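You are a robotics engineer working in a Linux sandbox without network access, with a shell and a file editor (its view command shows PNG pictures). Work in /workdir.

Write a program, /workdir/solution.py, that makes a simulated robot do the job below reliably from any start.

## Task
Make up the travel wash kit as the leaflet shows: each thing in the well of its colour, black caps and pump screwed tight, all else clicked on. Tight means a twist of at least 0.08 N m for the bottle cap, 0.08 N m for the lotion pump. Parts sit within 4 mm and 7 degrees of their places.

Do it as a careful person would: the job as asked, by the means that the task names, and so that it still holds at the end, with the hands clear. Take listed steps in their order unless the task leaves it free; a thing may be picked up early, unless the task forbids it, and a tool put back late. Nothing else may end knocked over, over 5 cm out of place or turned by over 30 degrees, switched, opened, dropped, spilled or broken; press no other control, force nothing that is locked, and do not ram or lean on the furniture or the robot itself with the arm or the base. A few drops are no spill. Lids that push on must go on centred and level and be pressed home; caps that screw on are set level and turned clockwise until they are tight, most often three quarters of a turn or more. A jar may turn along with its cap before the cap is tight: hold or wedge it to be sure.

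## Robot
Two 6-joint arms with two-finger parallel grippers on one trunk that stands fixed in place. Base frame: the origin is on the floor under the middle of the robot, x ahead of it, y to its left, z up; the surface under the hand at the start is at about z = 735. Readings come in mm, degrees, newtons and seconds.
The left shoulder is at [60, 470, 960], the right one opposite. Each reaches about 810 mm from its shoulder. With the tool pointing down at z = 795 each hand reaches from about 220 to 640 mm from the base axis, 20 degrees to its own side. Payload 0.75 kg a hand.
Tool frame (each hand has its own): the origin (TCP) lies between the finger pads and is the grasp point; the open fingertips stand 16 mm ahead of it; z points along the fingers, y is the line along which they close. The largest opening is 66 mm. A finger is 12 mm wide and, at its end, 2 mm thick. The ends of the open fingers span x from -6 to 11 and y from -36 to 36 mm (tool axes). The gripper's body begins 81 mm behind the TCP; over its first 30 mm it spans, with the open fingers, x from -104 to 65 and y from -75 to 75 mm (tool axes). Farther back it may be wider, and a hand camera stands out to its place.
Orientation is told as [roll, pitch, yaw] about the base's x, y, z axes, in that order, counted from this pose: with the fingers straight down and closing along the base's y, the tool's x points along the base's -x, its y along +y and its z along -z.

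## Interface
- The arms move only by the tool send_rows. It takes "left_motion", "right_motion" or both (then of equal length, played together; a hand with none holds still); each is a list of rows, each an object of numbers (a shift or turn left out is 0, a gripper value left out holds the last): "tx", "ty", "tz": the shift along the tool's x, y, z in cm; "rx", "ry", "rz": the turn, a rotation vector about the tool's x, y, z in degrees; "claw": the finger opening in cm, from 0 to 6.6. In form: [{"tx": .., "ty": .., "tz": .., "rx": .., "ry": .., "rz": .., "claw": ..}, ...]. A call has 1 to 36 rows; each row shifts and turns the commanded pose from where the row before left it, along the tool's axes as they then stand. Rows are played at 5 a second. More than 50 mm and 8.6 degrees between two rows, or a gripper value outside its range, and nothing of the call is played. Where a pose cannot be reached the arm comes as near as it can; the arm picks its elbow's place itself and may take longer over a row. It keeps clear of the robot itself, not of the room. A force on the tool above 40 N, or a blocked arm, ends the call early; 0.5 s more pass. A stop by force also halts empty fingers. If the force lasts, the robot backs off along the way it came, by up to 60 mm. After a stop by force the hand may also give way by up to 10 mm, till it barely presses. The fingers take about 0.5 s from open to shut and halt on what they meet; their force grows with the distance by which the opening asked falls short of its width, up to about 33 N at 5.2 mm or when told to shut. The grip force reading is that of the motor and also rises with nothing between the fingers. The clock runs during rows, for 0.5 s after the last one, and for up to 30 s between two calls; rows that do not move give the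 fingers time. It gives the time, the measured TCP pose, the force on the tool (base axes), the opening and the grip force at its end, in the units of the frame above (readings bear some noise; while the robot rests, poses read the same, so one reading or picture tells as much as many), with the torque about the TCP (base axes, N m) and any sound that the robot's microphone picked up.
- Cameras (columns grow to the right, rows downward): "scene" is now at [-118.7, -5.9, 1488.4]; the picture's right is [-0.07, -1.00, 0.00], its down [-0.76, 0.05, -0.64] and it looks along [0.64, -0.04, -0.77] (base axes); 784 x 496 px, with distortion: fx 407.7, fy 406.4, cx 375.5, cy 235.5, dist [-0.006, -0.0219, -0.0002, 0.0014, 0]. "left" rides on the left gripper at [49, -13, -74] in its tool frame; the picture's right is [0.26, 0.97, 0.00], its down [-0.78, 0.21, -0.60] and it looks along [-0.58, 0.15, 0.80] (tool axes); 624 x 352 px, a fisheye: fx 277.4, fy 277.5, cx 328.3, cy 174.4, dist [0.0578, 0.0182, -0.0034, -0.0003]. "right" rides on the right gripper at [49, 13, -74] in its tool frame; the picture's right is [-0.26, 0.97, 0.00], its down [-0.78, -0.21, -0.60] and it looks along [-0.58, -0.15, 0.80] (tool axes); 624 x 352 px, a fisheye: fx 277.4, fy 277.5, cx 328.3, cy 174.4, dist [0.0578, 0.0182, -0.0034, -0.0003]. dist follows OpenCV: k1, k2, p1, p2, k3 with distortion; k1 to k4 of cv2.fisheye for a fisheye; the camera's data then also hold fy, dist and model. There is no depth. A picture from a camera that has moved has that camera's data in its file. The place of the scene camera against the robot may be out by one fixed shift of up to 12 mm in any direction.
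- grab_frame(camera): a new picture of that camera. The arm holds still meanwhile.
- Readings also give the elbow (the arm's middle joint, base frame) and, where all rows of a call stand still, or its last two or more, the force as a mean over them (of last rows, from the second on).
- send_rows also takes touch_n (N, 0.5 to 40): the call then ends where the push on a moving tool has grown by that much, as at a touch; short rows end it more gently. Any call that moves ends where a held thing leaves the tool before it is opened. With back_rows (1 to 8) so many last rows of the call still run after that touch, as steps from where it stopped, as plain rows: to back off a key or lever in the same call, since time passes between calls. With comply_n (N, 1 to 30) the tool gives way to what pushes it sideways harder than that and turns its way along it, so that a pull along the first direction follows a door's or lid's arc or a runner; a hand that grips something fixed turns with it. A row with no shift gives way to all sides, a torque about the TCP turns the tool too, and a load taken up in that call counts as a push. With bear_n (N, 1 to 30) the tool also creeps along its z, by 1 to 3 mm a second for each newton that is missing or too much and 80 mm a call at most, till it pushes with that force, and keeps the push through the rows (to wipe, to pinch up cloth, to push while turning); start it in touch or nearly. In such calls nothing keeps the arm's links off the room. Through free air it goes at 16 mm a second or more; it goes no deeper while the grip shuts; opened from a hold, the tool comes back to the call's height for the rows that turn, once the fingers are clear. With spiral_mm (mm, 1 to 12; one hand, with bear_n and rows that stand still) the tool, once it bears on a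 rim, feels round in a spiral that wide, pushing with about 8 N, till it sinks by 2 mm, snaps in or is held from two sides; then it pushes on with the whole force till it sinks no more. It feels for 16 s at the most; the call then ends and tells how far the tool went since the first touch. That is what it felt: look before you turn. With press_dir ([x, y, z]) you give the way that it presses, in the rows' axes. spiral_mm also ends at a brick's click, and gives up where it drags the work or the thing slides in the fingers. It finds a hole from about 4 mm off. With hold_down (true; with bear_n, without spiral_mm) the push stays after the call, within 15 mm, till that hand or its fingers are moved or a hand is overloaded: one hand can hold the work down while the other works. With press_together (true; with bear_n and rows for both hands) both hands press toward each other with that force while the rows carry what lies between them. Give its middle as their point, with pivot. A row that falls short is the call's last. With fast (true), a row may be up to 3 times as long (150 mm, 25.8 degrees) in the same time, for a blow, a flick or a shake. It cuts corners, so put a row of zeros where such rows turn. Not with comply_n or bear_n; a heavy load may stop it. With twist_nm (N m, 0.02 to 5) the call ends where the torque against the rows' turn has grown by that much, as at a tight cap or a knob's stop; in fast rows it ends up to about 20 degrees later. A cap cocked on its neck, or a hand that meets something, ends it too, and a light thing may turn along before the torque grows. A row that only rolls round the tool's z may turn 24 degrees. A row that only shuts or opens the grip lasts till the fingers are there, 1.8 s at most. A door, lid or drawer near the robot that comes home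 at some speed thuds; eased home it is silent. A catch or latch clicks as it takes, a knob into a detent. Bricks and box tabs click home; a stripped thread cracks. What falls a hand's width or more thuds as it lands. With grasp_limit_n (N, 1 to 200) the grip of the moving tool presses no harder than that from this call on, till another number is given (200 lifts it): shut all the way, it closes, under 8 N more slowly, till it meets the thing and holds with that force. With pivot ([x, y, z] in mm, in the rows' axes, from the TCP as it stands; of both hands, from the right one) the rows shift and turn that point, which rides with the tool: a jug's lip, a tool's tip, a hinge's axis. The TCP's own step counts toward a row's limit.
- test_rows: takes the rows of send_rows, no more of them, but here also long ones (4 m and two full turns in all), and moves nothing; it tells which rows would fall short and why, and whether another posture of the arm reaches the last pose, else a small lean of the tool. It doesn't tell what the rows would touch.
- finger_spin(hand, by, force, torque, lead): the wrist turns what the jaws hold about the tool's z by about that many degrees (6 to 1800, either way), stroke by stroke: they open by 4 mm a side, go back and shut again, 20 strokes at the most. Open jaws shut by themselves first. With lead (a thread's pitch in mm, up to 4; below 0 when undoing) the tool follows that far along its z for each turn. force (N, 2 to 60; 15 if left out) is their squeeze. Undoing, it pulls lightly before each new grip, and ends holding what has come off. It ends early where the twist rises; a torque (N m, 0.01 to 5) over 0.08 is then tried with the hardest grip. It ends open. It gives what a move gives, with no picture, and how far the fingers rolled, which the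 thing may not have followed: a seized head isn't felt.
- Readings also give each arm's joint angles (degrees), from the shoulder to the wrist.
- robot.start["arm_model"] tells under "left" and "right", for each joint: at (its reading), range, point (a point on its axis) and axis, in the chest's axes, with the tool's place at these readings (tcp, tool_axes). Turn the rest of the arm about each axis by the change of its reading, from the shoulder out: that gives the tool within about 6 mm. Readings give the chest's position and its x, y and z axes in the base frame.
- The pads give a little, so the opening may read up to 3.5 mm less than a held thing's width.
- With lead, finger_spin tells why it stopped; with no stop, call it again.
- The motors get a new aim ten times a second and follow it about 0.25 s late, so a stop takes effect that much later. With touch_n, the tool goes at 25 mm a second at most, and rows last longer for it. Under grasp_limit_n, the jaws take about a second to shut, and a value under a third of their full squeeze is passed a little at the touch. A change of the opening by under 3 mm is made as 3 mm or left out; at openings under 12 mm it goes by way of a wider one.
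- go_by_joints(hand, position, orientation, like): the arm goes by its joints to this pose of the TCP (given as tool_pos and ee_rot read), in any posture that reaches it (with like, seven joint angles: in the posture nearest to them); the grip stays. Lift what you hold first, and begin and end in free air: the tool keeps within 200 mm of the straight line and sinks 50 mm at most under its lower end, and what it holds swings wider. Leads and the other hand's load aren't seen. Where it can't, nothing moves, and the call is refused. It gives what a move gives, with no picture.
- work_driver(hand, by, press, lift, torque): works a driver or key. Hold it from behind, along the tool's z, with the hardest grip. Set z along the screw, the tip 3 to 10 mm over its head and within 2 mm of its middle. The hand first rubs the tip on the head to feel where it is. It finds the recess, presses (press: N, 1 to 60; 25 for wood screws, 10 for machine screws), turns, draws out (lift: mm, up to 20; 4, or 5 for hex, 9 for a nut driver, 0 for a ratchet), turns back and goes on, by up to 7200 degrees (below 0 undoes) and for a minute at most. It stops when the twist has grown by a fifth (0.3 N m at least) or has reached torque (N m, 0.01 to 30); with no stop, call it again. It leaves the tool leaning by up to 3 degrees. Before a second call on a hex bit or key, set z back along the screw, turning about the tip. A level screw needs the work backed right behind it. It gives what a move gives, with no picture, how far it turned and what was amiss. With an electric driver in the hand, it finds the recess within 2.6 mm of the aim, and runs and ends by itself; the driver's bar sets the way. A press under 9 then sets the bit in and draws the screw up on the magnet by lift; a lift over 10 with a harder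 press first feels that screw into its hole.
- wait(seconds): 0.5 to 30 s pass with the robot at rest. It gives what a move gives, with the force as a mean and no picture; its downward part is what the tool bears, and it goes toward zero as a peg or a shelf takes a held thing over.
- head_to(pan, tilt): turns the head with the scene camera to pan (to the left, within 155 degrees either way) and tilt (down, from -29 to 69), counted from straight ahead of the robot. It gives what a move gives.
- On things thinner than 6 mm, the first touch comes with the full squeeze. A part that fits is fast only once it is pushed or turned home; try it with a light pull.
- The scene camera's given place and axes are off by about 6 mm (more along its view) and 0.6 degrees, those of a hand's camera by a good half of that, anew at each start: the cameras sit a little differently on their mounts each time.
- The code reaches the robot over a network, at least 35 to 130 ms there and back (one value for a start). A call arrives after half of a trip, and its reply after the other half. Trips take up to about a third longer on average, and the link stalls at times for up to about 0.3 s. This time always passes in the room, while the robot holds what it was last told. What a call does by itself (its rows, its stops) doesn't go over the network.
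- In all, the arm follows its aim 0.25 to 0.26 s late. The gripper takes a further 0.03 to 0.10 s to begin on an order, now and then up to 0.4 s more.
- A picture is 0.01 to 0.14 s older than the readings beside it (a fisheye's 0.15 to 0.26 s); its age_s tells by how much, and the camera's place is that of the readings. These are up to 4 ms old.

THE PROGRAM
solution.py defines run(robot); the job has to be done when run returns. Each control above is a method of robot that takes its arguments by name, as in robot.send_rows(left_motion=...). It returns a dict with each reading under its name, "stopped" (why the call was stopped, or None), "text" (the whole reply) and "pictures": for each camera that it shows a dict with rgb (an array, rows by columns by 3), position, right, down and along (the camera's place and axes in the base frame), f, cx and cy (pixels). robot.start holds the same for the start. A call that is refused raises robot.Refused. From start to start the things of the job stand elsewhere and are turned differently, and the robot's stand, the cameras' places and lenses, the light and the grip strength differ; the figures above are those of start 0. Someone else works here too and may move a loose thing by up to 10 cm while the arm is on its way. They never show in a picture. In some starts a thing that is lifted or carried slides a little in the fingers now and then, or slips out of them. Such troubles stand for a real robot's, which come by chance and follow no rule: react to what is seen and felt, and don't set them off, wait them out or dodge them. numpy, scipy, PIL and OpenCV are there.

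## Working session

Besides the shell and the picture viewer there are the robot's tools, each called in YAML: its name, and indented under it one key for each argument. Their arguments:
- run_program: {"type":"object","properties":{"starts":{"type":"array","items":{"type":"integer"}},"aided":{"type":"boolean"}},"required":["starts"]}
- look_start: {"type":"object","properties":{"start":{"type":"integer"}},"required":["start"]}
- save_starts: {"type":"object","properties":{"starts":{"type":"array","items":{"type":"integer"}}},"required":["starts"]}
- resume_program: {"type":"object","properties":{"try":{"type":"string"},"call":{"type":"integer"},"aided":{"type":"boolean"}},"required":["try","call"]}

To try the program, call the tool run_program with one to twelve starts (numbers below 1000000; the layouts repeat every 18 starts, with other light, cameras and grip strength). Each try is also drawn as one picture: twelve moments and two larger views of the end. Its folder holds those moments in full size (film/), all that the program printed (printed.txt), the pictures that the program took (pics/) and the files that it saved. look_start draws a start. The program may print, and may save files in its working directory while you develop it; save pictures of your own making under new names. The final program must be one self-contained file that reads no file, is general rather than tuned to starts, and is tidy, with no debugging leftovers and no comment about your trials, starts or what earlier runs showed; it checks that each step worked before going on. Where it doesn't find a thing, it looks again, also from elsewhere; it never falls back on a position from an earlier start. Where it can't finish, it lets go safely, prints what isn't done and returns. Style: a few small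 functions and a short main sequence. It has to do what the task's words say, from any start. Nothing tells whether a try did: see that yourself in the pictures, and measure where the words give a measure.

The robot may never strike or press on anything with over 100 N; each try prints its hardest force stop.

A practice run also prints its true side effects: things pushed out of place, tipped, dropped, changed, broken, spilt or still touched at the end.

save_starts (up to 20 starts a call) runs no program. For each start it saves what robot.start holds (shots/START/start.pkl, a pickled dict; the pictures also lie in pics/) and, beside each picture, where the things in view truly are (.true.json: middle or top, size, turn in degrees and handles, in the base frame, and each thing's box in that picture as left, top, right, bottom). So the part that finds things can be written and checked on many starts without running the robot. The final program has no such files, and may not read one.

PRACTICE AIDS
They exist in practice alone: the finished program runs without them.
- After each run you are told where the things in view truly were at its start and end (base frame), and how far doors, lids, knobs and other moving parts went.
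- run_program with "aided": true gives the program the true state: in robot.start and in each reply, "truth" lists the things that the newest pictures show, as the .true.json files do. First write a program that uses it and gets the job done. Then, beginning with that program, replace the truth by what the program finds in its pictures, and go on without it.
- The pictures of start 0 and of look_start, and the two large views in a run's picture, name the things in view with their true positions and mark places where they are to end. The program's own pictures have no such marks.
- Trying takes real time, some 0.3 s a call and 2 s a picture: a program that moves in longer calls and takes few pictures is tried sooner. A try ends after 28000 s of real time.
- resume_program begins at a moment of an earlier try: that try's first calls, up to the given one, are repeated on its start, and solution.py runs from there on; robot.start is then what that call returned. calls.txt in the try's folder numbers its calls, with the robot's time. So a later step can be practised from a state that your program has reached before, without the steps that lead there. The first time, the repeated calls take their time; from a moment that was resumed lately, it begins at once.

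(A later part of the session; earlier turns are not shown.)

```bash
cd /workdir && python3 dev/om2.py 0.9 3 157:79,80,84,91,104,110 && cat src/k_bench.py
```

```text
# ---------------------------------------------------------------- what is where

FOUND, CERTAIN = 0.47, 0.8  # the worth of a fit
SURVEY_SPOTS = [(600, 330), (350, 330), (330, 80), (330, -80), (350, -330), (600, -330)]


def levelled(caddy):
    return pose([*caddy[:2, 3], TABLE_Z + CADDY_HEIGHT], turn(Z, heading(caddy[:3, 0])))


def leanings(T, angle):
    return [nudged(T, (0, 0, 0, *turn(Z, yaw)[:, 0] * angle)) for yaw in range(0, 360, 45)]


class Bench:
    def __init__(self, robot):
        self.robot = robot
        self.arms = [Arm(robot, side) for side in ("left", "right")]
        self.caddy, self.stand = Thing("caddy", box(*CADDY_HALF, -CADDY_HEIGHT, 0)), Thing("stand", STAND)
        self.things, self.strangers, self.fixtures = kit(), neighbours_things(), []
        self.scene = self.ours = self.theirs = self.hold = self.helper = None

    def obstacles(self, *but):
        hand = arm_at(self.helper.side, self.helper.tool, self.helper.width) if self.helper else []
        return [t for t in [*FURNITURE, self.caddy, self.stand, *self.fixtures, *self.strangers, *self.things, *hand]
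                if t.T is not None and t not in but]

    def blockers(self, *but):
        return self.obstacles(*FURNITURE, *but)

    @property
    def free_arms(self):
        return [arm for arm in self.arms if arm is not self.helper]

    @property
    def uppermost(self):
        return list({thing.lowest: thing for thing in self.things}.values())

    def clear_way(self, arm=None):
        """Parks the free arms, but for this one."""
        for other in self.free_arms:
            if other is not arm:
                park(other, self.obstacles())

    def seat(self, thing):
        if not thing.base:
            return self.caddy.T @ pose([*WELLS[thing.colour][:2], thing.level])
        T = thing.base.T @ pose(thing.level * Z)
        return spun(T, heading((inverse(T) @ self.caddy.T)[:3, 0]))

    def entry(self, thing):
        """How far above its seat the thing meets what is there."""
        seat = self.seat(thing)[:3, 3]
        tops = [apply(t.T, t.shape.high * Z) for t in self.things if t.placed]
        highest = max([self.caddy.T[2, 3]] + [top[2] for top in tops if np.linalg.norm(top[:2] - seat[:2]) < 15])
        return highest - seat[2] - thing.shape.low

    def scene_picture(self, grey=(1, 1, 1)):
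        self.clear_way()
        return View(self.robot.grab_frame(camera="scene")["pictures"]["scene"], grey)

    def look_at(self, point, distance, sights, extra=(), looks=USUAL_LOOKS):
        """A picture of the point from the hand that can look at it most nearly along one of the lines of sight."""
        obstacles, options = self.obstacles() + list(extra), []
        for arm, farther in itertools.product(self.free_arms, (0, 30, 70, 130)):
            effort = farther / 300 + 0.1 * is_parked(arm)
            for q, sight, hiding in viewpoints(arm, point, distance + farther, obstacles, looks):
                askew = min(np.linalg.norm(sight - unit(wanted)) for wanted in sights)
                options.append((askew + 0.8 * hiding + effort + 0.05 * min(posture_cost(q), 20), arm, q))
        for _, arm, q in sorted(options, key=lambda option: option[0])[:60:4]:
            self.clear_way(arm)
            with contextlib.suppress(NoWay):
                travel(arm, q, obstacles, width=66)
                arm.send([{}])
                return arm.look()
        raise Trouble("no hand has room to look at it")

    def add_view(self, views, point, sights, looks=USUAL_LOOKS):
        """Adds a close look at a point over the caddy to the views."""
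        views.append(self.look_at(point, 185, sights, looks=looks))
        self.see_caddy(views[-1], earlier=views[:-1], far=True)

    def find_caddy(self):
        """Turns the head until it has the caddy in sight; returns the picture and the caddy's pose in it."""
        for pan in (0, 20, -20):
            self.robot.head_to(pan=pan, tilt=48)
            view = self.scene_picture()
            guess = search_caddy(view, levelled(spun(pose(480 * X), -90)), 260, range(-20, 21, 4), (1,))
            seen, share, _ = fit_caddy(view, guess, (8, 8, 8, 0.6, 0.6, 3), (4, 3, 2, 2))
            print("   scene caddy", seen[:3, 3], round(share, 2))  #DBG
            if share > 0.6:
                return view, seen
        raise Trouble("the caddy is not in sight")

    def set_up(self):
        """Finds the caddy and what is fixed round it, and brings the cameras and both arms into one frame."""
        self.scene, seen = self.find_caddy()
        self.scene.grey = caddy_grey(self.scene, seen)
        self.caddy.T = levelled(seen)
        self.scene.T = self.caddy.T @ inverse(seen) @ self.scene.T
        own, other = search_leaflets(self.scene, self.caddy.T)
        self.fixtures = [own, other, Thing("wall", box(100, 2000, 0, 2000), T=pose([own.T[0, 3] + 295, 0, 0]))]
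        step = calibrate(self.arms, self.caddy.T, self.obstacles() + [UNSEEN]) @ inverse(self.caddy.T)
        for item in [self.scene, self.caddy, *self.fixtures]:
            item.T = step @ item.T
        on_table, aside = TABLE[..., 0] > own.T[0, 3] - 335, other.T[1, 3] - TABLE[..., 1]
        self.ours, self.theirs = on_table & (aside > 170), on_table & (aside < 350)
        self.search(self.things + self.strangers, self.hand_views([UNSEEN]))

    def hand_views(self, extra=()):
        return [self.look_at(np.array([x, y, TABLE_Z]), 300, [0.6 * X - Z], extra) for x, y in SURVEY_SPOTS]

    def search(self, things, views):
        """Looks for the things in the scene and these views, those that are least easy to mistake first."""
        views = [self.scene, *views]
        things = sorted(things, key=lambda t: ([t.shape is late for late in (HEAD, NOZZLE, PUMP, TUBE)],
                                               t in self.strangers, t.colour in ("white", "black"), -t.shape.radius))
        for thing in 2 * things:
            if thing.T is None:
                known = self.blockers(self.fixtures[-1], *[self.stand] * (thing.shape is HEAD))
                thing.T = search(thing, views, known, self.theirs if thing in self.strangers else self.ours)
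                print("   search", thing.name, *[f"{f[0]:.2f}@{f[1][0, 3]:.0f},{f[1][1, 3]:.0f}t{tilt(f[1]):.0f}" for f in search.found[:2]], "NONE" * (thing.T is None))  #DBG
                if thing.shape is HEAD and thing.T is not None and not thing.lies:
                    self.stand.T = thing.T @ inverse(HEAD_IN_STAND)

    def survey(self, closely=False):
        """Follows the caddy and finds the loose things that have moved, if need be with the hands' cameras."""
        view = self.scene_picture(self.scene.grey)
        view.T, self.scene = self.scene.T, view
        if not self.see_caddy(view, (4, 3, 2, 2), far=True):
            raise Trouble("the caddy is not in sight")
        loose = [t for t in self.things if not t.placed]
        for thing in loose:
            if thing.T is not None and thing.shape is not HEAD and has_gone(thing, view, self.blockers(thing)):
                thing.T = None
            thing.strayed |= thing.T is None
        if not closely:
            self.search([t for t in loose if t.T is None], [])
        if missing := [t for t in loose if t.T is None]:
            self.search(missing, self.hand_views([UNSEEN]))

    def move_caddy(self, step, views=()):
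        for item in [self.caddy, *views] + [t for t in self.things if t.placed]:
            item.T = step @ item.T

    def see_caddy(self, view, reaches=(10, 6, 4, 3, 2), earlier=(), far=False):
        """Brings the caddy, with all that is in it and earlier views of it, to where the picture shows it, if it does."""
        def guesses():
            yield from (spun(levelled(self.caddy.T), yaw) for yaw in (0, -4, 4))
            if far:
                yield search_caddy(view, levelled(self.caddy.T), 120, range(-30, 31, 3), (1,))

        for guess in guesses():
            step = guess @ inverse(self.caddy.T)
            blockers = [replace(t, T=step @ t.T) if t.placed else t for t in self.blockers(self.caddy)]
            T, share, count = fit_caddy(view, guess, (3, 3, 0.3, 0.1, 0.1, 1), reaches, blockers)
            print("      caddy", T[:3, 3] - self.caddy.T[:3, 3], to_rotvec((T @ inverse(self.caddy.T))[:3, :3]), round(share, 2), count)  #DBG
            if share > 0.7 and count > 30:
                self.move_caddy(T @ inverse(self.caddy.T), earlier)
                return True
        return False

    def see_caddy_by(self, thing, view, earlier=()):
        """Like see_caddy, where the picture shows only this thing in it."""
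        T = thing.T
        seen = self.see(thing, [view], T, (3, 3, 1, 0, 0, 0), starts=[shifted(T, 4 * way) for way in CROSS[1:]])
        step, thing.T = thing.T @ inverse(T), T
        self.move_caddy(step, earlier)
        return seen

    def see(self, thing, views, prior, spread, frame=None, starts=(), at_least=FOUND):
        """Brings the thing to where the pictures show it and returns how well they do, or 0.

        spread is along and about the axes of frame.
        """
        fitted = best_fit((fit_thing(thing, views, prior, spread, (8, 6, 4, 3, 2), prior if frame is None else frame,
                                     blockers=self.blockers(thing), start=start) for start in (thing.T, *starts)), CERTAIN)
        report(views[-1], thing, prior, fitted)  #DBG
        if worth(fitted) < at_least:
            return 0.0
        thing.T = fitted[0]
        return worth(fitted)

    def own_seat(self, thing):
        """The seat, turned as the thing is."""
        return spun(self.seat(thing), heading((inverse(self.seat(thing)) @ thing.T)[:3, 0]))

    def see_stack(self, thing, views):
        """Brings a thing that is in the caddy, and those under and on it, to where the pictures show them."""
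        if thing.base:
            self.see_stack(thing.base, views)
        before, seat, aside = thing.T, self.own_seat(thing), 0.3 if thing.base else 0.6
        if thing.shape is HEAD:  # it may lean by more than its own thickness, and turn with the handle
            starts = [*leanings(seat, 3.5), spun(seat, -25), spun(seat, 25)]
            self.see(thing, views, seat, (aside, aside, 0.2, 1.5, 1.5, 7), starts=starts)
        else:
            lean = 0.7 if thing.base or thing.square else 1.2
            self.see(thing, views, seat, (aside, aside, 0.2, lean, lean, thing.square))
        for other in self.things:
            if other.placed and other.rests_on(thing):
                other.T = thing.T @ inverse(before) @ other.T
```

View /workdir/tmp/m.png

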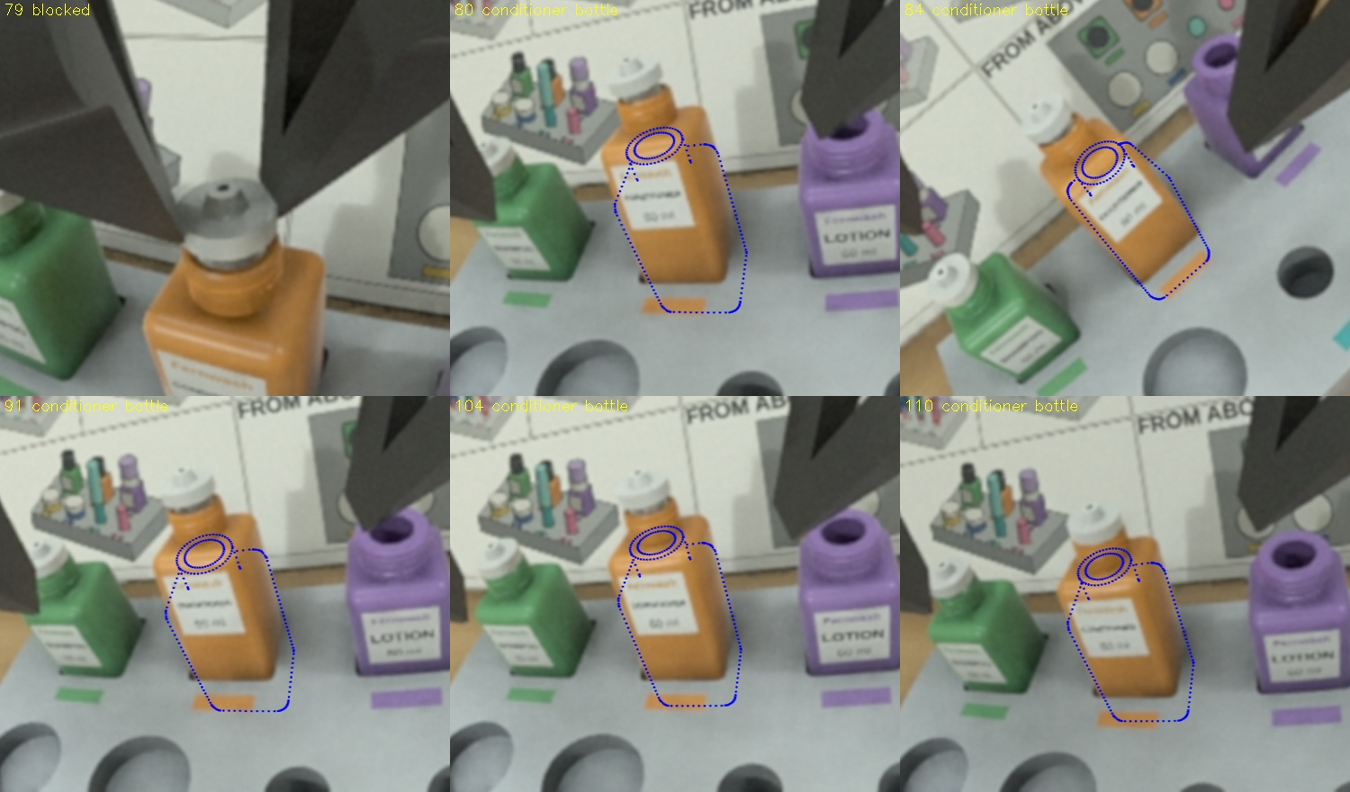

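```bash
cd /workdir && cat src/g_arm.py
```

```text
# ---------------------------------------------------------------- one arm
# The motors' readings are off by a few degrees and the joints trail their aims by their friction.
# An Arm learns the first and allows for the second, so that its users deal in true poses only.

ERROR_SPREAD = np.array([2, 1, 1, 4, 3, 4, 0.2, 0.5, 4, 4, 4, 0.4, 0.4, 0.4])  # joints, base's tilt, camera's mount
FRICTION = np.array([0.155, 0.465, 0.36, 0.11, 0.185, 0.155])  # degrees by which a joint trails
SAG = np.array([0, 0.156, 0.105, 0.4, 0.14, 0])  # degrees for each N m of weight_torques
SLACK = np.array([0, 0.3, 0.3, 0, 0, 0])  # the share of its friction that a joint leans on at rest
GIVE = np.array([0.3, 0.57, 0.3, 0.5, 0.5, 1.0])  # degrees for each N m
MOST_FORCE = 34.0  # N, as it is read
HOME = np.array([0, -8, 108, 0, 80, 0.0])
OUT_OF_REACH = "out of reach"


class Trouble(Exception):
    """A step did not work."""


class NoWay(Trouble):
    """The arm can't get there."""


def eased(steps):
    """Shares of a way that is so many full steps long, with a gentle start and end."""
    n = int(1.3 * steps) + 1
    s = np.arange(1, n + 1) / n
    return 0.4 * s + 0.3 * (1 - np.cos(np.pi * s))


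def rows_between(A, B):
    step = inverse(A) @ B
    n = int(max(gap(A, B) / 48, np.linalg.norm(to_rotvec(step[:3, :3])) / 8.3)) + 1
    poses = [between(A, B, k / n) for k in range(n + 1)]
    steps = [inverse(a) @ b for a, b in zip(poses, poses[1:])]
    return [dict(zip(("tx", "ty", "tz", "rx", "ry", "rz"), map(float, np.r_[s[:3, 3] / 10, to_rotvec(s[:3, :3])])))
            for s in steps]


class Arm:
    def __init__(self, robot, side):
        self.robot, self.side = robot, side
        self.errors = np.zeros(len(ERROR_SPREAD))
        self.way = np.ones(6)  # the direction in which each joint moved last
        self.signs = np.array([-1, 1, 1, -1, 1, -1]) if side == "left" else np.ones(6)
        self.drift = np.zeros(3)  # by how much it misses its aim in free air
        self.swerve = np.zeros(3)  # and by how much more when it sinks onto something
        self.push, self.grey = np.zeros(3), np.ones(3)
        self.heard_snap = False
        self.take(robot.start)
        self.aim = self.read_pose
        self.nominal_mount = inverse(self.read_pose) @ picture_pose(robot.start["pictures"][side])

    def take(self, reply):
        position, rpy, angles = (reply[f"{self.side}_{key}"] for key in ("tool_pos", "ee_rot", "joint angles"))
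        self.read_pose = pose(position, Rotation.from_euler("xyz", rpy, degrees=True).as_matrix() @ DOWN)
        angles = np.delete(angles, 2) * self.signs
        exact = backward(self.side, self.read_pose, angles)
        self.read = exact if abs(exact - angles).max() < 1 else angles
        self.width, self.reply = reply[f"{self.side}_grip_width"], reply
        self.heard_snap |= any(word in reply.get("text", "") for word in ("snap", "click"))

    def base(self, errors):
        return pose(SHOULDER[self.side], from_rotvec(np.r_[errors[6:8], 0])) @ pose(-SHOULDER[self.side])

    def mount(self, errors):
        return pose(errors[8:11]) @ nudged(self.nominal_mount, np.r_[0, 0, 0, errors[11:]])

    def camera(self, read, errors):
        return self.base(errors) @ forward(self.side, read + errors[:6]) @ self.mount(errors)

    @property
    def tool(self):
        return self.base(self.errors) @ forward(self.side, self.read + self.errors[:6])

    @property
    def q(self):
        return backward(self.side, self.tool, self.read)

    def look(self):
        view = View(self.robot.grab_frame(camera=self.side)["pictures"][self.side], self.grey)
        view.T, view.tool, view.read = self.camera(self.read, self.errors), self.tool, self.read
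        hide_fingers(view, view.tool, self.width)
        return view

    def lag(self, q, way):
        """How far each joint comes to rest from its aim."""
        weight = weight_torques(self.side, q)
        return SAG * weight - way * (FRICTION + [0, 0.078 * weight[1], 0, 0, 0, 0])

    def aim_for(self, q):
        """The pose to command so that the joints come to rest at q and the fingertips push with self.push."""
        torques = joint_torques(self.side, q, self.push, apply(forward(self.side, q), FINGERTIP))
        aim = forward(self.side, q - self.errors[:6] - self.lag(q, self.way) + GIVE * torques)
        return shifted(inverse(self.base(self.errors)) @ aim, -self.drift - self.swerve)

    def rows_to(self, q):
        rows = rows_between(self.aim, self.aim_for(q))
        self.aim = self.aim_for(q)
        return rows

    def anchor(self, q=None):
        """Commands the aim outright, or that for q; rows only ever change it, and stops lose track of it."""
        aim, like = (self.aim, self.read) if q is None else (self.aim_for(q), q - self.errors[:6])
        rpy = Rotation.from_matrix(aim[:3, :3] @ DOWN).as_euler("xyz", degrees=True)
        with contextlib.suppress(self.robot.Refused):
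            self.take(self.robot.go_by_joints(hand=self.side, position=aim[:3, 3].tolist(), orientation=rpy.tolist(),
                                              like=np.insert(like * self.signs, 2, 0).tolist()))
            self.aim = aim

    def send(self, rows, **options):
        """Plays the rows; returns why they were stopped, or None."""
        for k in range(0, len(rows), 36):
            self.take(self.robot.send_rows(**{f"{self.side}_motion": rows[k:k + 36]}, **options))
            if self.reply["stopped"] or OUT_OF_REACH in self.reply["text"]:
                self.aim = forward(self.side, self.read - 0.67 * self.lag(self.read, 0))
                return self.reply["stopped"] or OUT_OF_REACH
        return None

    def follow(self, path, width=None, rest=1, **options):
        """Goes through the joint angles of path, one for each row, taking up a joint's slack where it turns back."""
        rows, last = [], self.q
        for q in path:
            way = np.where(abs(q - last) > 0.02, np.sign(q - last), self.way)
            turns_back, self.way = (way != self.way)[1:3].any(), way
            rows += (self.rows_to(last) if turns_back else []) + self.rows_to(q)
            last = q
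        if width is not None:
            rows[0]["claw"] = float(np.clip(width, 0, 66)) / 10
        return self.send(rows + [{}] * rest, **options)

    def line(self, target, step):
        """Joint angles along the straight line to a tool pose, in steps that grow and shrink smoothly."""
        start, path = self.tool, [self.q]
        angle = np.linalg.norm(to_rotvec(start[:3, :3].T @ target[:3, :3]))
        for share in eased(max(gap(start, target) / step, angle / 5)):
            path.append(backward(self.side, between(start, target, share), path[-1]))
            if not within_reach(path[-1]):
                raise Trouble(OUT_OF_REACH)
        return path[1:]

    def move(self, target, step=12.0, **options):
        return self.follow(self.line(target, step), **options)

    def advance(self, target, along, step=4.0, rest=1):
        """Goes on to target with each joint's slack kept where a motion in the direction along puts it."""
        q = backward(self.side, target, self.q)
        if not within_reach(q):
            raise Trouble(OUT_OF_REACH)
        rate = q - backward(self.side, shifted(target, -unit(along)), q)
        self.way = np.where(abs(rate) > 0.002, np.sign(rate), self.way)
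        self.way[(q - self.q) * self.way < -0.6] *= -1
        aim = self.aim_for(q)
        aims = [self.aim] + [between(self.aim, aim, share) for share in eased(gap(self.aim, aim) / step)]
        self.aim = aim
        return self.send(sum(map(rows_between, aims, aims[1:]), []) + [{}] * rest)

    def glide(self, target, along, step=5.0):
        """Advances through free air, and learns from what it misses the target by."""
        if self.advance(target, along, step) or gap(self.tool, target) > 11:
            raise Trouble("the hand met something")
        self.drift = np.clip(self.drift + 0.6 * (self.tool - target)[:3, 3], -6, 6)
        print("      glide miss", self.tool[:3, 3] - target[:3, 3], "drift", self.drift, self.way)  #DBG

    def sink(self, tool_at, along, force, lowest=-6.0):
        """Goes down through the poses tool_at(height) until it pushes with this force, or something snaps in."""
        push = 0.0
        while push < force and self.height(tool_at) > lowest and not self.heard_snap:
            self.push, target = -push * Z, tool_at(self.height(tool_at) - 2.5)
            stopped = self.advance(target, along)
            show(self, f"   down {push:.1f}", tool_at(0))  #DBG
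            if stopped or np.linalg.norm(self.reply[f"{self.side}_contact_force"]) > MOST_FORCE:
                break
            miss = (self.tool - target)[:3, 3]
            self.swerve[:2] = np.clip(self.swerve + 0.8 * (miss - np.clip(miss, -0.3, 0.3)), -3 - push / 2, 3 + push / 2)[:2]
            push = max(push + min(miss[2], 3) * min(0.25 + 0.1 * push, 0.7), 0)

    def height(self, tool_at):
        return self.tool[2, 3] - tool_at(0)[2, 3]

    def ease(self):
        """Stops pushing, and stays where it is."""
        if self.push.any() or (self.way != SLACK).any():
            self.way, (self.push, self.drift, self.swerve) = SLACK, np.zeros((3, 3))
            self.follow([self.q], rest=0)

    def slant(self, tool):
        """Upward and a little sideways, so that waist and elbow too have their slack taken up on the way down."""
        wrist = unit(backed(tool, HAND)[:3, 3] - SHOULDER[self.side])
        return Z + 0.12 * np.cross(Z, wrist) + 0.1 * np.sign(wrist[2]) * wrist * [1, 1, 0]
```

```bash
cd /workdir && cat src/f_things.py | head -150; grep -n "WELLS" -A12 src/c_caddy.py | head -40
```

```text
# ---------------------------------------------------------------- the things of the kit
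# A thing's frame lies at the bottom of its axis as it stands in the finished kit.

@dataclass(eq=False)
class Thing:
    name: str
    shape: Solid
    colour: str = ""
    holds: tuple = ()       # where fingers can hold it, best first: its width there, the lowest height for their tips
    base: "Thing" = None    # what it goes on; None for a well
    level: float = 0.0      # its height on that when it is home
    fixing: str = "well"    # well, click or screw
    meets: float = 0.0      # how far above its seat the close fit begins
    rests: float = 0.0      # how far above its seat it comes to rest before it is pressed or turned
    play: float = 1.0       # how far off it may be and still go in
    pushed: tuple = None    # the opening and the height of the fingertips that push it home, if not shut and on its top
    tilts: tuple = (0, 90)  # the angles from upright at which it can rest on the table, the usual one first
    square: bool = False
    squeeze: float = 200.0  # the hardest grip that it bears
    sure_at: float = 0.85   # how well a picture has to match it
    T: np.ndarray = None
    strayed: bool = False   # whether it has moved by itself since it was last seen from close by
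    placed: bool = False    # whether it is on its seat
    fast: bool = False      # whether it has gone in all the way
    done: bool = False      # whether a picture has shown that

    @property
    def middle(self):
        return apply(self.T, self.shape.middle)

    @property
    def lies(self):
        return tilt(self.T) > 45

    @property
    def is_short(self):
        """Whether it can jam askew in its seat."""
        return self.shape.high < 20

    @property
    def is_plain(self):
        """Whether its outline does not tell its ends apart, though only one is open."""
        return len(self.shape.rings) == 2

    @property
    def end_for_end(self):
        return self.T @ pose(self.shape.high * Z, turn(X, 180))

    @property
    def alike(self):
        """The turns about its axis that make no difference."""
        return (0,) if self.shape is HEAD else (0, 180) if self.square else range(0, 360, 9)

    @property
    def lowest(self):
        """The thing at the bottom of its stack."""
        return self.base.lowest if self.base else self

    def rests_on(self, other):
        return self.base is not None and (self.base is other or self.base.rests_on(other))

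    def outline(self, eye):
        """Its edges as seen from eye, but for bristles that are near enough to show one by one."""
        edges = self.shape.outline(eye)
        return edges[edges[:, 0, 2] < 28] if self.shape is HEAD and np.linalg.norm(eye) < 135 else edges

    def distance(self, points):
        return self.shape.distance(apply(inverse(self.T), points))


NOZZLE = Solid((0, 6), (1.3, 6.9), (7.5, 6.9), (7.5, 9.7), (12.8, 9.7), (12.8, 4.2), (17, 2.2), bore=(1, 12))
PUMP = Solid((-42.7, 1), (-41.7, 2.1), (0, 2.1), (0, 14.5), (1, 15.5), (16.3, 15.5), (16.3, 12.4), (20.5, 12.4),
             (20.5, 7), (36.5, 7))
TUBE = cylinder(11.3, 66.5)
POT = jar(19, 1.5, 25.3, 16.3, 31, 13.4)
NECK, PLATE, BRISTLES = (2.6, 1.7, 2.2, 1.1), (4.1, 1, 1.9, 2.6), (3.2, 0.7, 4, -2.3)
HEAD = Joined((-12, 3.2), (-11, 3.8), (0, 3.8), (0, 6), (0.6, 6.5), (7, 6.5), (15, 3.5), (15, *NECK), (35, *NECK),
              (35, *PLATE), (55.5, *PLATE), part=Solid((37.5, *BRISTLES), (53.5, *BRISTLES)))
BRUSH_MIDDLE = -0.6  # where along the head's y the middle of its plate and bristles lies
LEAFLET = Solid((0, 213, 0.5, 98, 96), (259, 213, 0.5, 4, 151))
STAND, HEAD_IN_STAND = box(55, 23, 0, 53), pose([29, 0, 53])


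def kit():
    """The things in the order of the leaflet's steps."""
    def in_well(name, shape, colour, depth, *holds, **more):
        return Thing(name, shape, colour, holds, level=-depth, meets=depth, square=WELLS[colour][1] > 0, **more)

    shampoo, conditioner, lotion = (
        in_well(f"{name} bottle", bottle(neck), colour, 26, (34, 44), (2 * neck, 67), pushed=(15, 78))
        for name, colour, neck in (("shampoo", "green", 10), ("conditioner", "orange", 10), ("lotion", "purple", 12)))
    pots = [in_well(f"{name} cream pot", POT, colour, 13, (38, 16), (32.6, 26), pushed=(28, 31), squeeze=9)
            for name, colour in (("day", "yellow"), ("night", "blue"))]
    handle = in_well("toothbrush handle", jar(9.9, 0.6, 65.6, 8, 71, 4.1), "teal", 26, (20, 45), (20, 52))
    balm = in_well("lip balm", Solid((0, 8.3), (1.7, 10), (60, 10), (61.6, 8.5)), "pink", 26, (20, 45), (20, 52))
    nozzles = [Thing("bottle nozzle", NOZZLE, "white", [(19.4, 8.5)], base, 70.5, "click", 7.5, 7,
                     pushed=(10.5, 12.8), tilts=(0, 66, 90, 150)) for base in (shampoo, conditioner)]
    pump = Thing("lotion pump", PUMP, "pale", [(31, 3), (14, 23)], lotion, 66, "screw", 12, 7, tilts=(90, 113, 71))
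    caps = [Thing("bottle cap", cylinder(13.9, 24.8), "black", [(28, 10), (28, 15)], base, 66, "screw", 16.5, 7)
            for base in (shampoo, conditioner)]
    cover = Thing("pump cover", cylinder(15.4, 23.9), "purple", [(31, 10), (31, 15)], pump, 16.3, "click", 4.3, 4.3)
    lids = [Thing("pot lid", cylinder(19.5, 11), "white", [(39, 3)], pot, 25, "click", 6, 1.7) for pot in pots]
    head = Thing("toothbrush head", HEAD, "pale", [(13, 1.5)], handle, 71, "click", 12, 5, pushed=(0, 15), sure_at=0.75)
    tube = Thing("brush cover", TUBE, "teal", [(22, 30), (22, 50), (22, 12)], head, -6.8, "click", 63, 8,
                 play=1.5, tilts=(90, 0))
    return [shampoo, conditioner, lotion, *nozzles, pump, *caps, cover, *pots, handle, balm, *lids, head, tube]


def neighbours_things():
    """What lies at the next work place, and has to be left alone."""
    tubes, discs = 3 * [(Solid((0, 18), (80, 18), bore=(13, 5)), "beige")], 3 * [(cylinder(18, 8), "grey")]
    return [Thing("neighbour's", shape, colour, sure_at=0.55) for shape, colour in tubes + discs]
5:WELLS = {  # colour: x, y, half width, y of its colour bar, the bar's colour against the caddy's grey
6-    "green": (-66, 34, 17.55, 6.25, (0.45, 0.9, 0.45)), "orange": (0, 34, 17.55, 6.25, (1.4, 0.8, 0.4)),
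7-    "purple": (66, 34, 17.55, 6.25, (0.8, 0.5, 1.0)), "yellow": (-80, -29, 19.5, -56.7, (1.4, 1.15, 0.45)),
8-    "blue": (-24, -29, 19.5, -56.7, (0.35, 0.5, 1.0)), "teal": (32, -29, 10.4, -56.7, (0.3, 0.9, 0.85)),
9-    "pink": (82, -29, 10.4, -56.7, (1.4, 0.7, 0.85))}
10-
11-
12-def caddy_edges():
13-    edges = [rectangle_edges(0 * X, CADDY_HALF, 3)]
14:    for x, y, half, bar_y, _ in WELLS.values():
15-        middle = np.array([x, y, 0.0])
16-        edges.append(rectangle_edges(middle, (half, half), 5) if y > 0 else circle_edges(middle, half))
17-        edges.append(rectangle_edges(np.array([x, bar_y, 0.0]), (11.9, 3.4), 2.5))
18-    return np.vstack(edges)
19-
20-
21-CADDY_EDGES = caddy_edges()
22-
23-
24-def plane_grid(half, step):
25-    x, y = np.meshgrid(np.arange(-half[0], half[0] + 0.1, step), np.arange(-half[1], half[1] + 0.1, step))
26-    return np.stack([x, y, 0 * x], -1)
--
32:    for wx, wy, half, bar_y, colour in WELLS.values():
33-        picture[(np.maximum(abs(x - wx), abs(y - wy)) if wy > 0 else np.hypot(x - wx, y - wy)) < half] = 0.45
34-        picture[(abs(x - wx) < 12) & (abs(y - bar_y) < 3.5)] = colour
35-    return picture
36-
37-
38-def details(picture):
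39-    """What is left of a picture without its brightness, its colour cast and its broad shadows."""
40-    log = np.log(picture + 0.15 * np.median(picture) + 1e-3).astype(np.float32)
41-    fine = cv2.GaussianBlur(log, (0, 0), 1.0) - cv2.GaussianBlur(log, (0, 0), 5.0)
42-    return np.clip(2 * fine - fine.mean(2, keepdims=True), -0.4, 0.4)
43-
44-
```

```bash
cd /workdir && grep -h "PULL" -A6 runs/03[2-5]*/log.txt 2>/dev/null | cut -c1-130 | head -150; ls
```

```text
      PULL changed 0.0 166
   down 0.0 t 584.5 p [534.02 109.69 855.43] err [-0.17  0.54 12.31] [ 0.01 -0.    0.03] F [-2.9  1.1  2.7] M [ 0.09  0.04 -0.02] 
   down 0.0 t 585.4 p [533.91 109.69 852.53] err [-0.27  0.54  9.42] [0.07 0.08 0.03] F [ 1.7 -1.3  3.4] M [ 0.25  0.22 -0.03] w 1
   down 0.0 t 586.6 p [534.01 109.67 850.91] err [-0.18  0.52  7.8 ] [-0.06 -0.08  0.01] F [ 3.3 -2.5  4.3] M [ 0.24  0.23 -0.01] 
   down 0.2 t 587.5 p [533.7  109.96 847.42] err [-0.49  0.81  4.31] [ 0.   -0.    0.01] F [ 4.4 -2.5  4.4] M [ 0.27  0.26 -0.01] 
   down 0.0 t 588.5 p [533.69 109.76 844.82] err [-0.49  0.61  1.71] [0.06 0.08 0.  ] F [0.  0.6 3.2] M [ 0.25  0.22 -0.02] w 17.7
   down 0.0 t 589.4 p [534.19 109.35 842.91] err [-0.   0.2 -0.2] [-0.  0. -0.] F [-4.3  3.4  4.7] M [ 0.21  0.22 -0.04] w 17.7 33
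--
      PULL changed 0.0 70
   down 0.0 t 762.0 p [532.71 112.61 853.68] err [ 0.25  0.56 12.83] [ 0.03 -0.14  0.07] F [-2.9  2.9  1.8] M [-0.24 -0.18 -0.01] 
   down 0.0 t 763.2 p [532.7  113.11 851.88] err [ 0.24  1.06 11.03] [0.13 0.04 0.07] F [-0.4  2.   3.6] M [0.09 0.21 0.02] w 17.9
   down 0.2 t 764.1 p [532.51 113.21 849.1 ] err [0.05 1.17 8.25] [0.26 0.07 0.22] F [ 0.3 -0.1  3.3] M [0.16 0.29 0.09] w 17.9 32
   down 0.1 t 765.1 p [532.6  113.1  845.59] err [0.14 1.06 4.75] [0.31 0.16 0.21] F [-3.   2.5  3.8] M [0.18 0.32 0.08] w 17.9 33
   down 0.0 t 766.3 p [532.1  112.51 841.51] err [-0.36  0.46  0.66] [0.48 0.29 0.26] F [-3.7  2.4  2.9] M [0.2  0.3  0.04] w 17.9
   down 0.0 t 767.4 p [533.19 111.99 840.88] err [ 0.73 -0.06  0.04] [0.33 0.03 0.16] F [-3.4  1.1  6.4] M [0.22 0.32 0.02] w 17.9
--
      PULL changed 0.8043478260869565 46
      see toothbrush head [ 0.54 -0.14  0.36] [ 0.16 -0.16  0.06] 0.37 34
        ^o 285
      see toothbrush head [-0.35  3.72 11.95] [-1.35  0.72 -0.18] 0.84 56
        ^o 286
      SLID
      caddy [ 0.42  0.71 -0.02] [0.04 0.   0.08] 0.97 101
--
      PULL changed 0.0 60
   down 0.0 t 3684.6 p [470.04  10.61 855.86] err [-0.2   0.33 14.5 ] [ 0.11 -0.19  0.06] F [0.3 0.1 3. ] M [-0.19  0.21  0.  ] w 
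   down 0.0 t 3685.5 p [470.04  10.6  853.27] err [-0.2   0.32 11.9 ] [ 0.19 -0.25  0.06] F [2.4 1.2 4.5] M [-0.17  0.18 -0.03] w 
   down 0.0 t 3686.5 p [470.53  10.9  850.97] err [0.3  0.62 9.6 ] [ 0.19 -0.25  0.06] F [2.1 2.5 4. ] M [-0.15  0.22 -0.01] w 11.
   down 0.1 t 3687.5 p [470.43  11.1  847.77] err [0.2  0.81 6.4 ] [ 0.19 -0.25  0.06] F [2.  2.1 3. ] M [-0.17  0.18  0.01] w 11.
   down 0.0 t 3688.4 p [470.23  10.39 844.77] err [-0.    0.11  3.4 ] [ 0.11 -0.19 -0.04] F [ 0.3 -0.6  3.8] M [-0.18  0.18  0.06]
   down 0.0 t 3689.4 p [470.23  10.68 841.77] err [-0.   0.4  0.4] [ 0.03 -0.13 -0.04] F [-0.8 -1.   3.4] M [-0.17  0.2   0.01] w 
--
      PULL changed 0.08139534883720931 86
   down 0.0 t 869.2 p [ 529.47 -127.22  850.05] err [ 0.14  0.25 12.41] [-0.05 -0.15 -0.02] F [-7.8 -6.4  4.4] M [ 0.06 -0.09  0.0
   down 0.0 t 870.2 p [ 529.04 -127.53  846.66] err [-0.29 -0.05  9.02] [-0.23  0.09 -0.01] F [-7.3 -4.6  5.6] M [-0.13  0.26 -0.0
   down 0.0 t 871.5 p [ 528.71 -127.78  844.25] err [-0.63 -0.3   6.61] [-0.13  0.03 -0.  ] F [-6.  -4.   4.9] M [-0.16  0.23 -0.0
   down 0.0 t 872.5 p [ 528.67 -127.55  840.36] err [-0.67 -0.07  2.71] [-0.17  0.13  0.  ] F [-7.9 -4.5  4.4] M [-0.17  0.27 -0.0
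   down 0.0 t 873.7 p [ 529.24 -127.1   837.94] err [-0.1   0.38  0.3 ] [-0.03 -0.02  0.1 ] F [-7.2 -5.1  6.8] M [-0.14  0.23 -0.0
   down 0.0 t 874.7 p [ 530.44 -126.74  838.23] err [1.1  0.74 0.59] [ 0.15 -0.26  0.  ] F [-9.  -6.4  9.1] M [-0.27  0.29 -0.01] 
--
      PULL changed 0.5263157894736842 38
      see pump cover [0.22 0.34 0.94] [-0.34  0.96  0.01] 0.66 34
        ^o 207
      see pump cover [-0.38  0.01 -0.27] [-1.65  3.34  0.01] 0.83 49
        ^o 208
      caddy [-0.27  1.04 -0.16] [-0.01  0.01  0.12] 1.0 64
      see lotion bottle [ 0.08  0.14 -0.02] [0.01 0.   0.69] 0.82 86
--
      PULL changed 0.5277777777777778 36
      see pump cover [0.39 0.57 1.7 ] [-0.88  2.36  0.  ] 0.85 49
        ^o 225
      see pump cover [ 0.05  0.14 -0.33] [-0.13  0.59 -0.01] 0.85 50
        ^o 226
      caddy [-0.16  0.63  0.05] [-0.06  0.02  0.15] 1.0 74
      see lotion bottle [-0.21  0.14 -0.07] [ 0.03 -0.24  1.15] 0.84 95
--
      PULL changed 0.7419354838709677 62
      see toothbrush head [ 0.49 -1.2   0.15] [ 0.37  0.03 -0.05] 0.41 30
        ^o 341
      see toothbrush head [-4.63 -3.19  1.68] [-0.73  0.86 -0.04] 0.89 61
        ^o 342
      SLID
      caddy [ 0.3   1.2  -0.21] [0.09 0.   0.16] 0.97 153
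--
      PULL changed 0.07317073170731707 82
   down 0.0 t 803.2 p [545.02 -33.88 852.97] err [ 0.37 -0.35 12.23] [ 0.01 -0.28  0.07] F [ 3.2 -2.3  3.7] M [0.15 0.18 0.01] w 1
   down 0.2 t 804.2 p [545.05 -33.55 849.58] err [ 0.4  -0.01  8.84] [-0.03 -0.24  0.13] F [ 3.4 -5.   3.7] M [0.21 0.18 0.02] w 1
   down 0.0 t 805.3 p [545.08 -33.51 847.38] err [0.43 0.02 6.64] [-0.03 -0.24  0.14] F [0. 0. 4.] M [0.17 0.19 0.  ] w 17.9 26.5 
   down 0.1 t 806.2 p [545.22 -33.66 844.89] err [ 0.56 -0.12  4.14] [ 0.1  -0.22  0.22] F [ 1.2 -0.9  3.8] M [0.15 0.25 0.03] w 1
   down 0.1 t 807.2 p [545.29 -33.91 842.98] err [ 0.64 -0.38  2.23] [ 0.04 -0.3   0.25] F [ 2.2 -2.7  3.2] M [0.16 0.23 0.02] w 1
   down 0.2 t 808.2 p [545.07 -33.58 841.22] err [ 0.42 -0.05  0.48] [-0.19 -0.25 -0.34] F [-4.1  5.   7.3] M [ 0.04 -0.09 -0.01] 
--
      PULL changed 0.6739130434782609 46
      see pump cover [-0.02 -0.14 -0.12] [-0.12  0.25 -0.01] 0.89 53
        ^o 164
      caddy [-0.65 -0.62 -0.07] [-0.09  0.04  0.03] 0.99 127
      see lotion bottle [0.04 0.11 0.02] [-0.01 -0.2   0.17] 0.85 100
        ^o 165
      see lotion pump [ 0.09 -0.04 -0.04] [ 0.01 -0.21  0.  ] 0.64 234
--
      PULL changed 0.7605633802816901 71
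      see toothbrush head [ 0.58 -0.76  0.31] [ 0.5  -1.42  0.04] 0.6 45
        ^o 252
      see toothbrush head [ 0.28 -0.09 -1.61] [ 1.47 -7.74  0.2 ] 0.82 48
        ^o 253
      caddy [-0.49  0.77  0.23] [-0.01  0.08  0.05] 0.96 153
      see toothbrush handle [ 0.46  0.06 -0.01] [ 0.16 -0.25  0.  ] 0.91 329
--
      PULL changed 0.0 80
   down 0.0 t 486.7 p [537.3   43.82 853.86] err [ 0.01  0.03 12.42] [-0.07  0.06  0.07] F [-0.1  0.3  3.4] M [ 0.23  0.2  -0.03] 
   down 0.0 t 487.7 p [537.99  43.41 851.46] err [ 0.71 -0.37 10.02] [-0.13 -0.02  0.07] F [ 1.2 -1.7  3.4] M [0.23 0.22 0.  ] w 1
   down 0.1 t 488.7 p [537.59  43.3  850.17] err [ 0.3  -0.48  8.73] [-0.2  -0.09  0.07] F [ 3.8 -3.8  4.5] M [0.25 0.16 0.  ] w 1
   down 0.4 t 489.7 p [537.78  43.2  847.66] err [ 0.5  -0.58  6.22] [-0.2  -0.09  0.06] F [ 3.6 -3.5  3.8] M [ 0.22  0.18 -0.01] 
   down 0.4 t 490.7 p [536.79  44.08 844.16] err [-0.49  0.29  2.71] [-0.07 -0.07  0.1 ] F [ 4.9 -3.5  3.3] M [ 0.25  0.18 -0.04] 
   down 0.1 t 491.7 p [537.19  43.97 842.06] err [-0.1   0.19  0.61] [-0.13 -0.15  0.1 ] F [ 2.8 -2.7  4.6] M [ 0.26  0.2  -0.01] 
--
      PULL changed 0.0 85
   down 0.0 t 600.8 p [495.15 -82.99 854.42] err [ 0.51  0.87 12.23] [ 0.2  -0.22 -0.01] F [3.1 2.8 4.5] M [-0.23  0.21  0.04] w 1
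   down 0.1 t 601.8 p [494.15 -83.88 851.52] err [-0.49 -0.02  9.32] [ 0.13 -0.15 -0.  ] F [2.2 1.6 3.8] M [-0.22  0.22  0.01] w 1
   down 0.0 t 602.7 p [494.55 -83.77 849.31] err [-0.09  0.08  7.12] [ 0.13 -0.15 -0.  ] F [2.8 0.8 3.5] M [-0.21  0.21  0.02] w 1
   down 0.1 t 603.7 p [494.45 -83.97 847.41] err [-0.2  -0.11  5.22] [ 0.2  -0.22 -0.  ] F [2.2 2.7 3.5] M [-0.26  0.22  0.05] w 1
   down 0.2 t 604.6 p [493.95 -83.86 845.21] err [-0.7   0.    3.02] [ 0.2  -0.22  0.  ] F [2.3 2.6 3.9] M [-0.2   0.21  0.01] w 1
   down 0.3 t 605.6 p [494.14 -84.05 842.71] err [-0.5  -0.19  0.51] [ 0.2  -0.22  0.  ] F [4.2 2.4 4.3] M [-0.24  0.2   0.02] w 1
--
      PULL changed 0.43902439024390244 41
      see pump cover [0.52 0.2  2.72] [-0.4  0.5 -0. ] 0.89 46
        ^o 191
      see pump cover [-0.38 -0.23  0.71] [-0.19  0.11 -0.  ] 0.92 47
        ^o 192
      caddy [-0.08 -0.02 -0.16] [0.01 0.01 0.04] 0.99 169
      see lotion bottle [ 0.49  0.24 -0.05] [ 0.1  -0.71 -0.23] 0.91 196
--
      PULL changed 0.0 80
   down 0.0 t 676.4 p [533.39  37.01 853.52] err [-0.45  0.04 11.92] [ 0.09  0.06 -0.12] F [-4.1  3.1  2.4] M [0.07 0.09 0.  ] w 1
   down 0.0 t 677.6 p [533.65  36.77 851.51] err [-0.18 -0.19  9.91] [ 0.01 -0.   -0.14] F [ 0.8 -1.2  3.2] M [0.24 0.28 0.  ] w 1
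   down 0.1 t 678.7 p [533.91  36.94 848.8 ] err [ 0.08 -0.02  7.2 ] [ 0.01  0.   -0.16] F [ 1.9 -2.8  3.9] M [ 0.24  0.21 -0.01] 
   down 0.1 t 679.7 p [533.59  37.04 845.11] err [-0.25  0.08  3.51] [ 0.15  0.14 -0.17] F [-1.1  0.8  3.1] M [ 0.26  0.23 -0.04] 
   down 0.0 t 680.9 p [534.05  36.29 843.09] err [ 0.22 -0.67  1.49] [ 0.    0.01 -0.19] F [ 1.7 -1.7  4.3] M [ 0.21  0.26 -0.01] 
   down 0.1 t 681.9 p [534.01  36.35 841.37] err [ 0.18 -0.61 -0.23] [-0.07 -0.06 -0.21] F [ 2.  -2.4  5.1] M [0.28 0.3  0.  ] w 1
--
      PULL changed 0.0 75
   down 0.0 t 567.1 p [534.72 108.86 853.44] err [-0.57  0.12 12.61] [-0.12 -0.16  0.02] F [-5.9  5.5  0.8] M [-0.12 -0.28  0.01] 
   down 0.0 t 568.3 p [534.81 108.66 850.54] err [-0.48 -0.08  9.71] [-0.06 -0.08  0.02] F [ 3.1 -3.   3.8] M [0.24 0.24 0.01] w 1
   down 0.0 t 569.3 p [535.21 108.65 848.53] err [-0.08 -0.08  7.7 ] [-0.06 -0.08  0.02] F [ 3.1 -2.2  4. ] M [0.23 0.23 0.02] w 1
   down 0.1 t 570.4 p [535.1  108.55 845.63] err [-0.19 -0.19  4.8 ] [-0.06 -0.08  0.01] F [ 2.7 -3.3  3.6] M [0.25 0.25 0.  ] w 1
   down 0.0 t 571.4 p [535.39 108.24 843.63] err [ 0.11 -0.49  2.8 ] [-0.06 -0.08  0.01] F [ 3.7 -2.6  3. ] M [0.22 0.26 0.01] w 1
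   down 0.1 t 572.4 p [535.19 108.72 841.22] err [-0.1  -0.01  0.39] [-0.12 -0.16  0.09] F [ 4.  -3.2  5.5] M [ 0.28  0.28 -0.02] 
--
      PULL changed 0.0 60
   down 0.0 t 757.3 p [534.67 108.06 850.25] err [-0.18 -0.47 12.11] [-0.13 -0.03 -0.  ] F [-3.4  2.2  1.9] M [ 0.05 -0.08 -0.01] 
   down 0.0 t 758.4 p [534.46 108.37 846.77] err [-0.39 -0.16  8.62] [ 0.05  0.22 -0.  ] F [-5.3  3.9  2.9] M [0.16 0.18 0.  ] w 1
   down 0.0 t 759.6 p [534.06 108.44 843.25] err [-0.79 -0.09  5.1 ] [-0.08  0.06 -0.02] F [ 3.9 -2.7  3.9] M [0.22 0.24 0.04] w 1
   down 0.0 t 760.8 p [534.45 108.43 840.15] err [-0.4 -0.1  2. ] [-0.08  0.06  0.08] F [ 3.  -2.   3.2] M [ 0.21  0.21 -0.02] w 1
   down 0.0 t 762.0 p [534.05 108.33 838.25] err [-0.8 -0.2  0.1] [-0.02  0.14  0.07] F [-6.2  5.1  4.5] M [0.18 0.27 0.02] w 17.8
   down 0.2 t 763.1 p [534.45 108.13 838.14] err [-0.4 -0.4 -0. ] [-0.08  0.06  0.07] F [-6.4  4.1  6.7] M [0.27 0.33 0.03] w 17.8
--
      PULL changed 0.03260869565217391 92
   down 0.0 t 679.1 p [519.69 -12.98 854.49] err [-0.09  0.4  11.29] [-0.06 -0.08 -0.06] F [-2.   1.3  1.6] M [-0.03 -0.03 -0.01] 
   down 0.0 t 680.4 p [519.38 -12.5  849.09] err [-0.4   0.88  5.89] [ 0.27  0.16 -0.01] F [-2.8  3.9  3.1] M [ 0.16  0.17 -0.01] 
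   down 0.0 t 681.6 p [519.51 -13.06 845.  ] err [-0.27  0.32  1.8 ] [ 0.13  0.01 -0.04] F [-0.4 -0.1  2.8] M [0.18 0.23 0.01] w 1
   down 0.0 t 682.8 p [520.29 -13.69 842.9 ] err [ 0.5  -0.3  -0.29] [ 0.07 -0.06 -0.05] F [ 1.8 -0.4  4.9] M [0.28 0.25 0.01] w 1
   down 0.1 t 683.9 p [520.75 -14.41 842.8 ] err [ 0.96 -1.02 -0.4 ] [-0.2  -0.22 -0.11] F [ 2.1 -1.4  6.4] M [ 0.26  0.24 -0.03] 
   down 0.7 t 685.1 p [521.21 -14.94 842.71] err [ 1.43 -1.55 -0.48] [-0.4  -0.44 -0.12] F [ 4.1 -4.5 10.4] M [0.14 0.05 0.01] w 1
--
      PULL changed 0.020618556701030927 97
   down 0.0 t 724.5 p [529.36 -19.84 854.85] err [ 0.69 -0.22 13.32] [-0.17 -0.12  0.04] F [-1.8  1.6  3. ] M [0.07 0.02 0.  ] w 1
   down 0.0 t 725.8 p [529.02 -19.48 852.44] err [ 0.35  0.13 10.92] [-0.17 -0.11  0.01] F [-1.5 -0.1  3.3] M [ 0.1   0.12 -0.02] 
   down 0.0 t 726.8 p [528.68 -19.8  849.33] err [ 0.01 -0.19  7.8 ] [-0.11 -0.03 -0.  ] F [ 3.4 -2.9  3.9] M [0.15 0.18 0.02] w 1
   down 0.0 t 727.8 p [528.71 -19.57 846.83] err [0.04 0.05 5.3 ] [-0.18 -0.09 -0.04] F [ 3.2 -2.6  4.2] M [0.14 0.2  0.02] w 17.7
   down 0.0 t 728.8 p [528.55 -19.99 844.01] err [-0.12 -0.38  2.49] [-0.18 -0.09 -0.16] F [ 2.2 -3.2  3.5] M [0.13 0.18 0.04] w 1
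dev
pics
runs
shots
solution.py
src
start0
tmp
```

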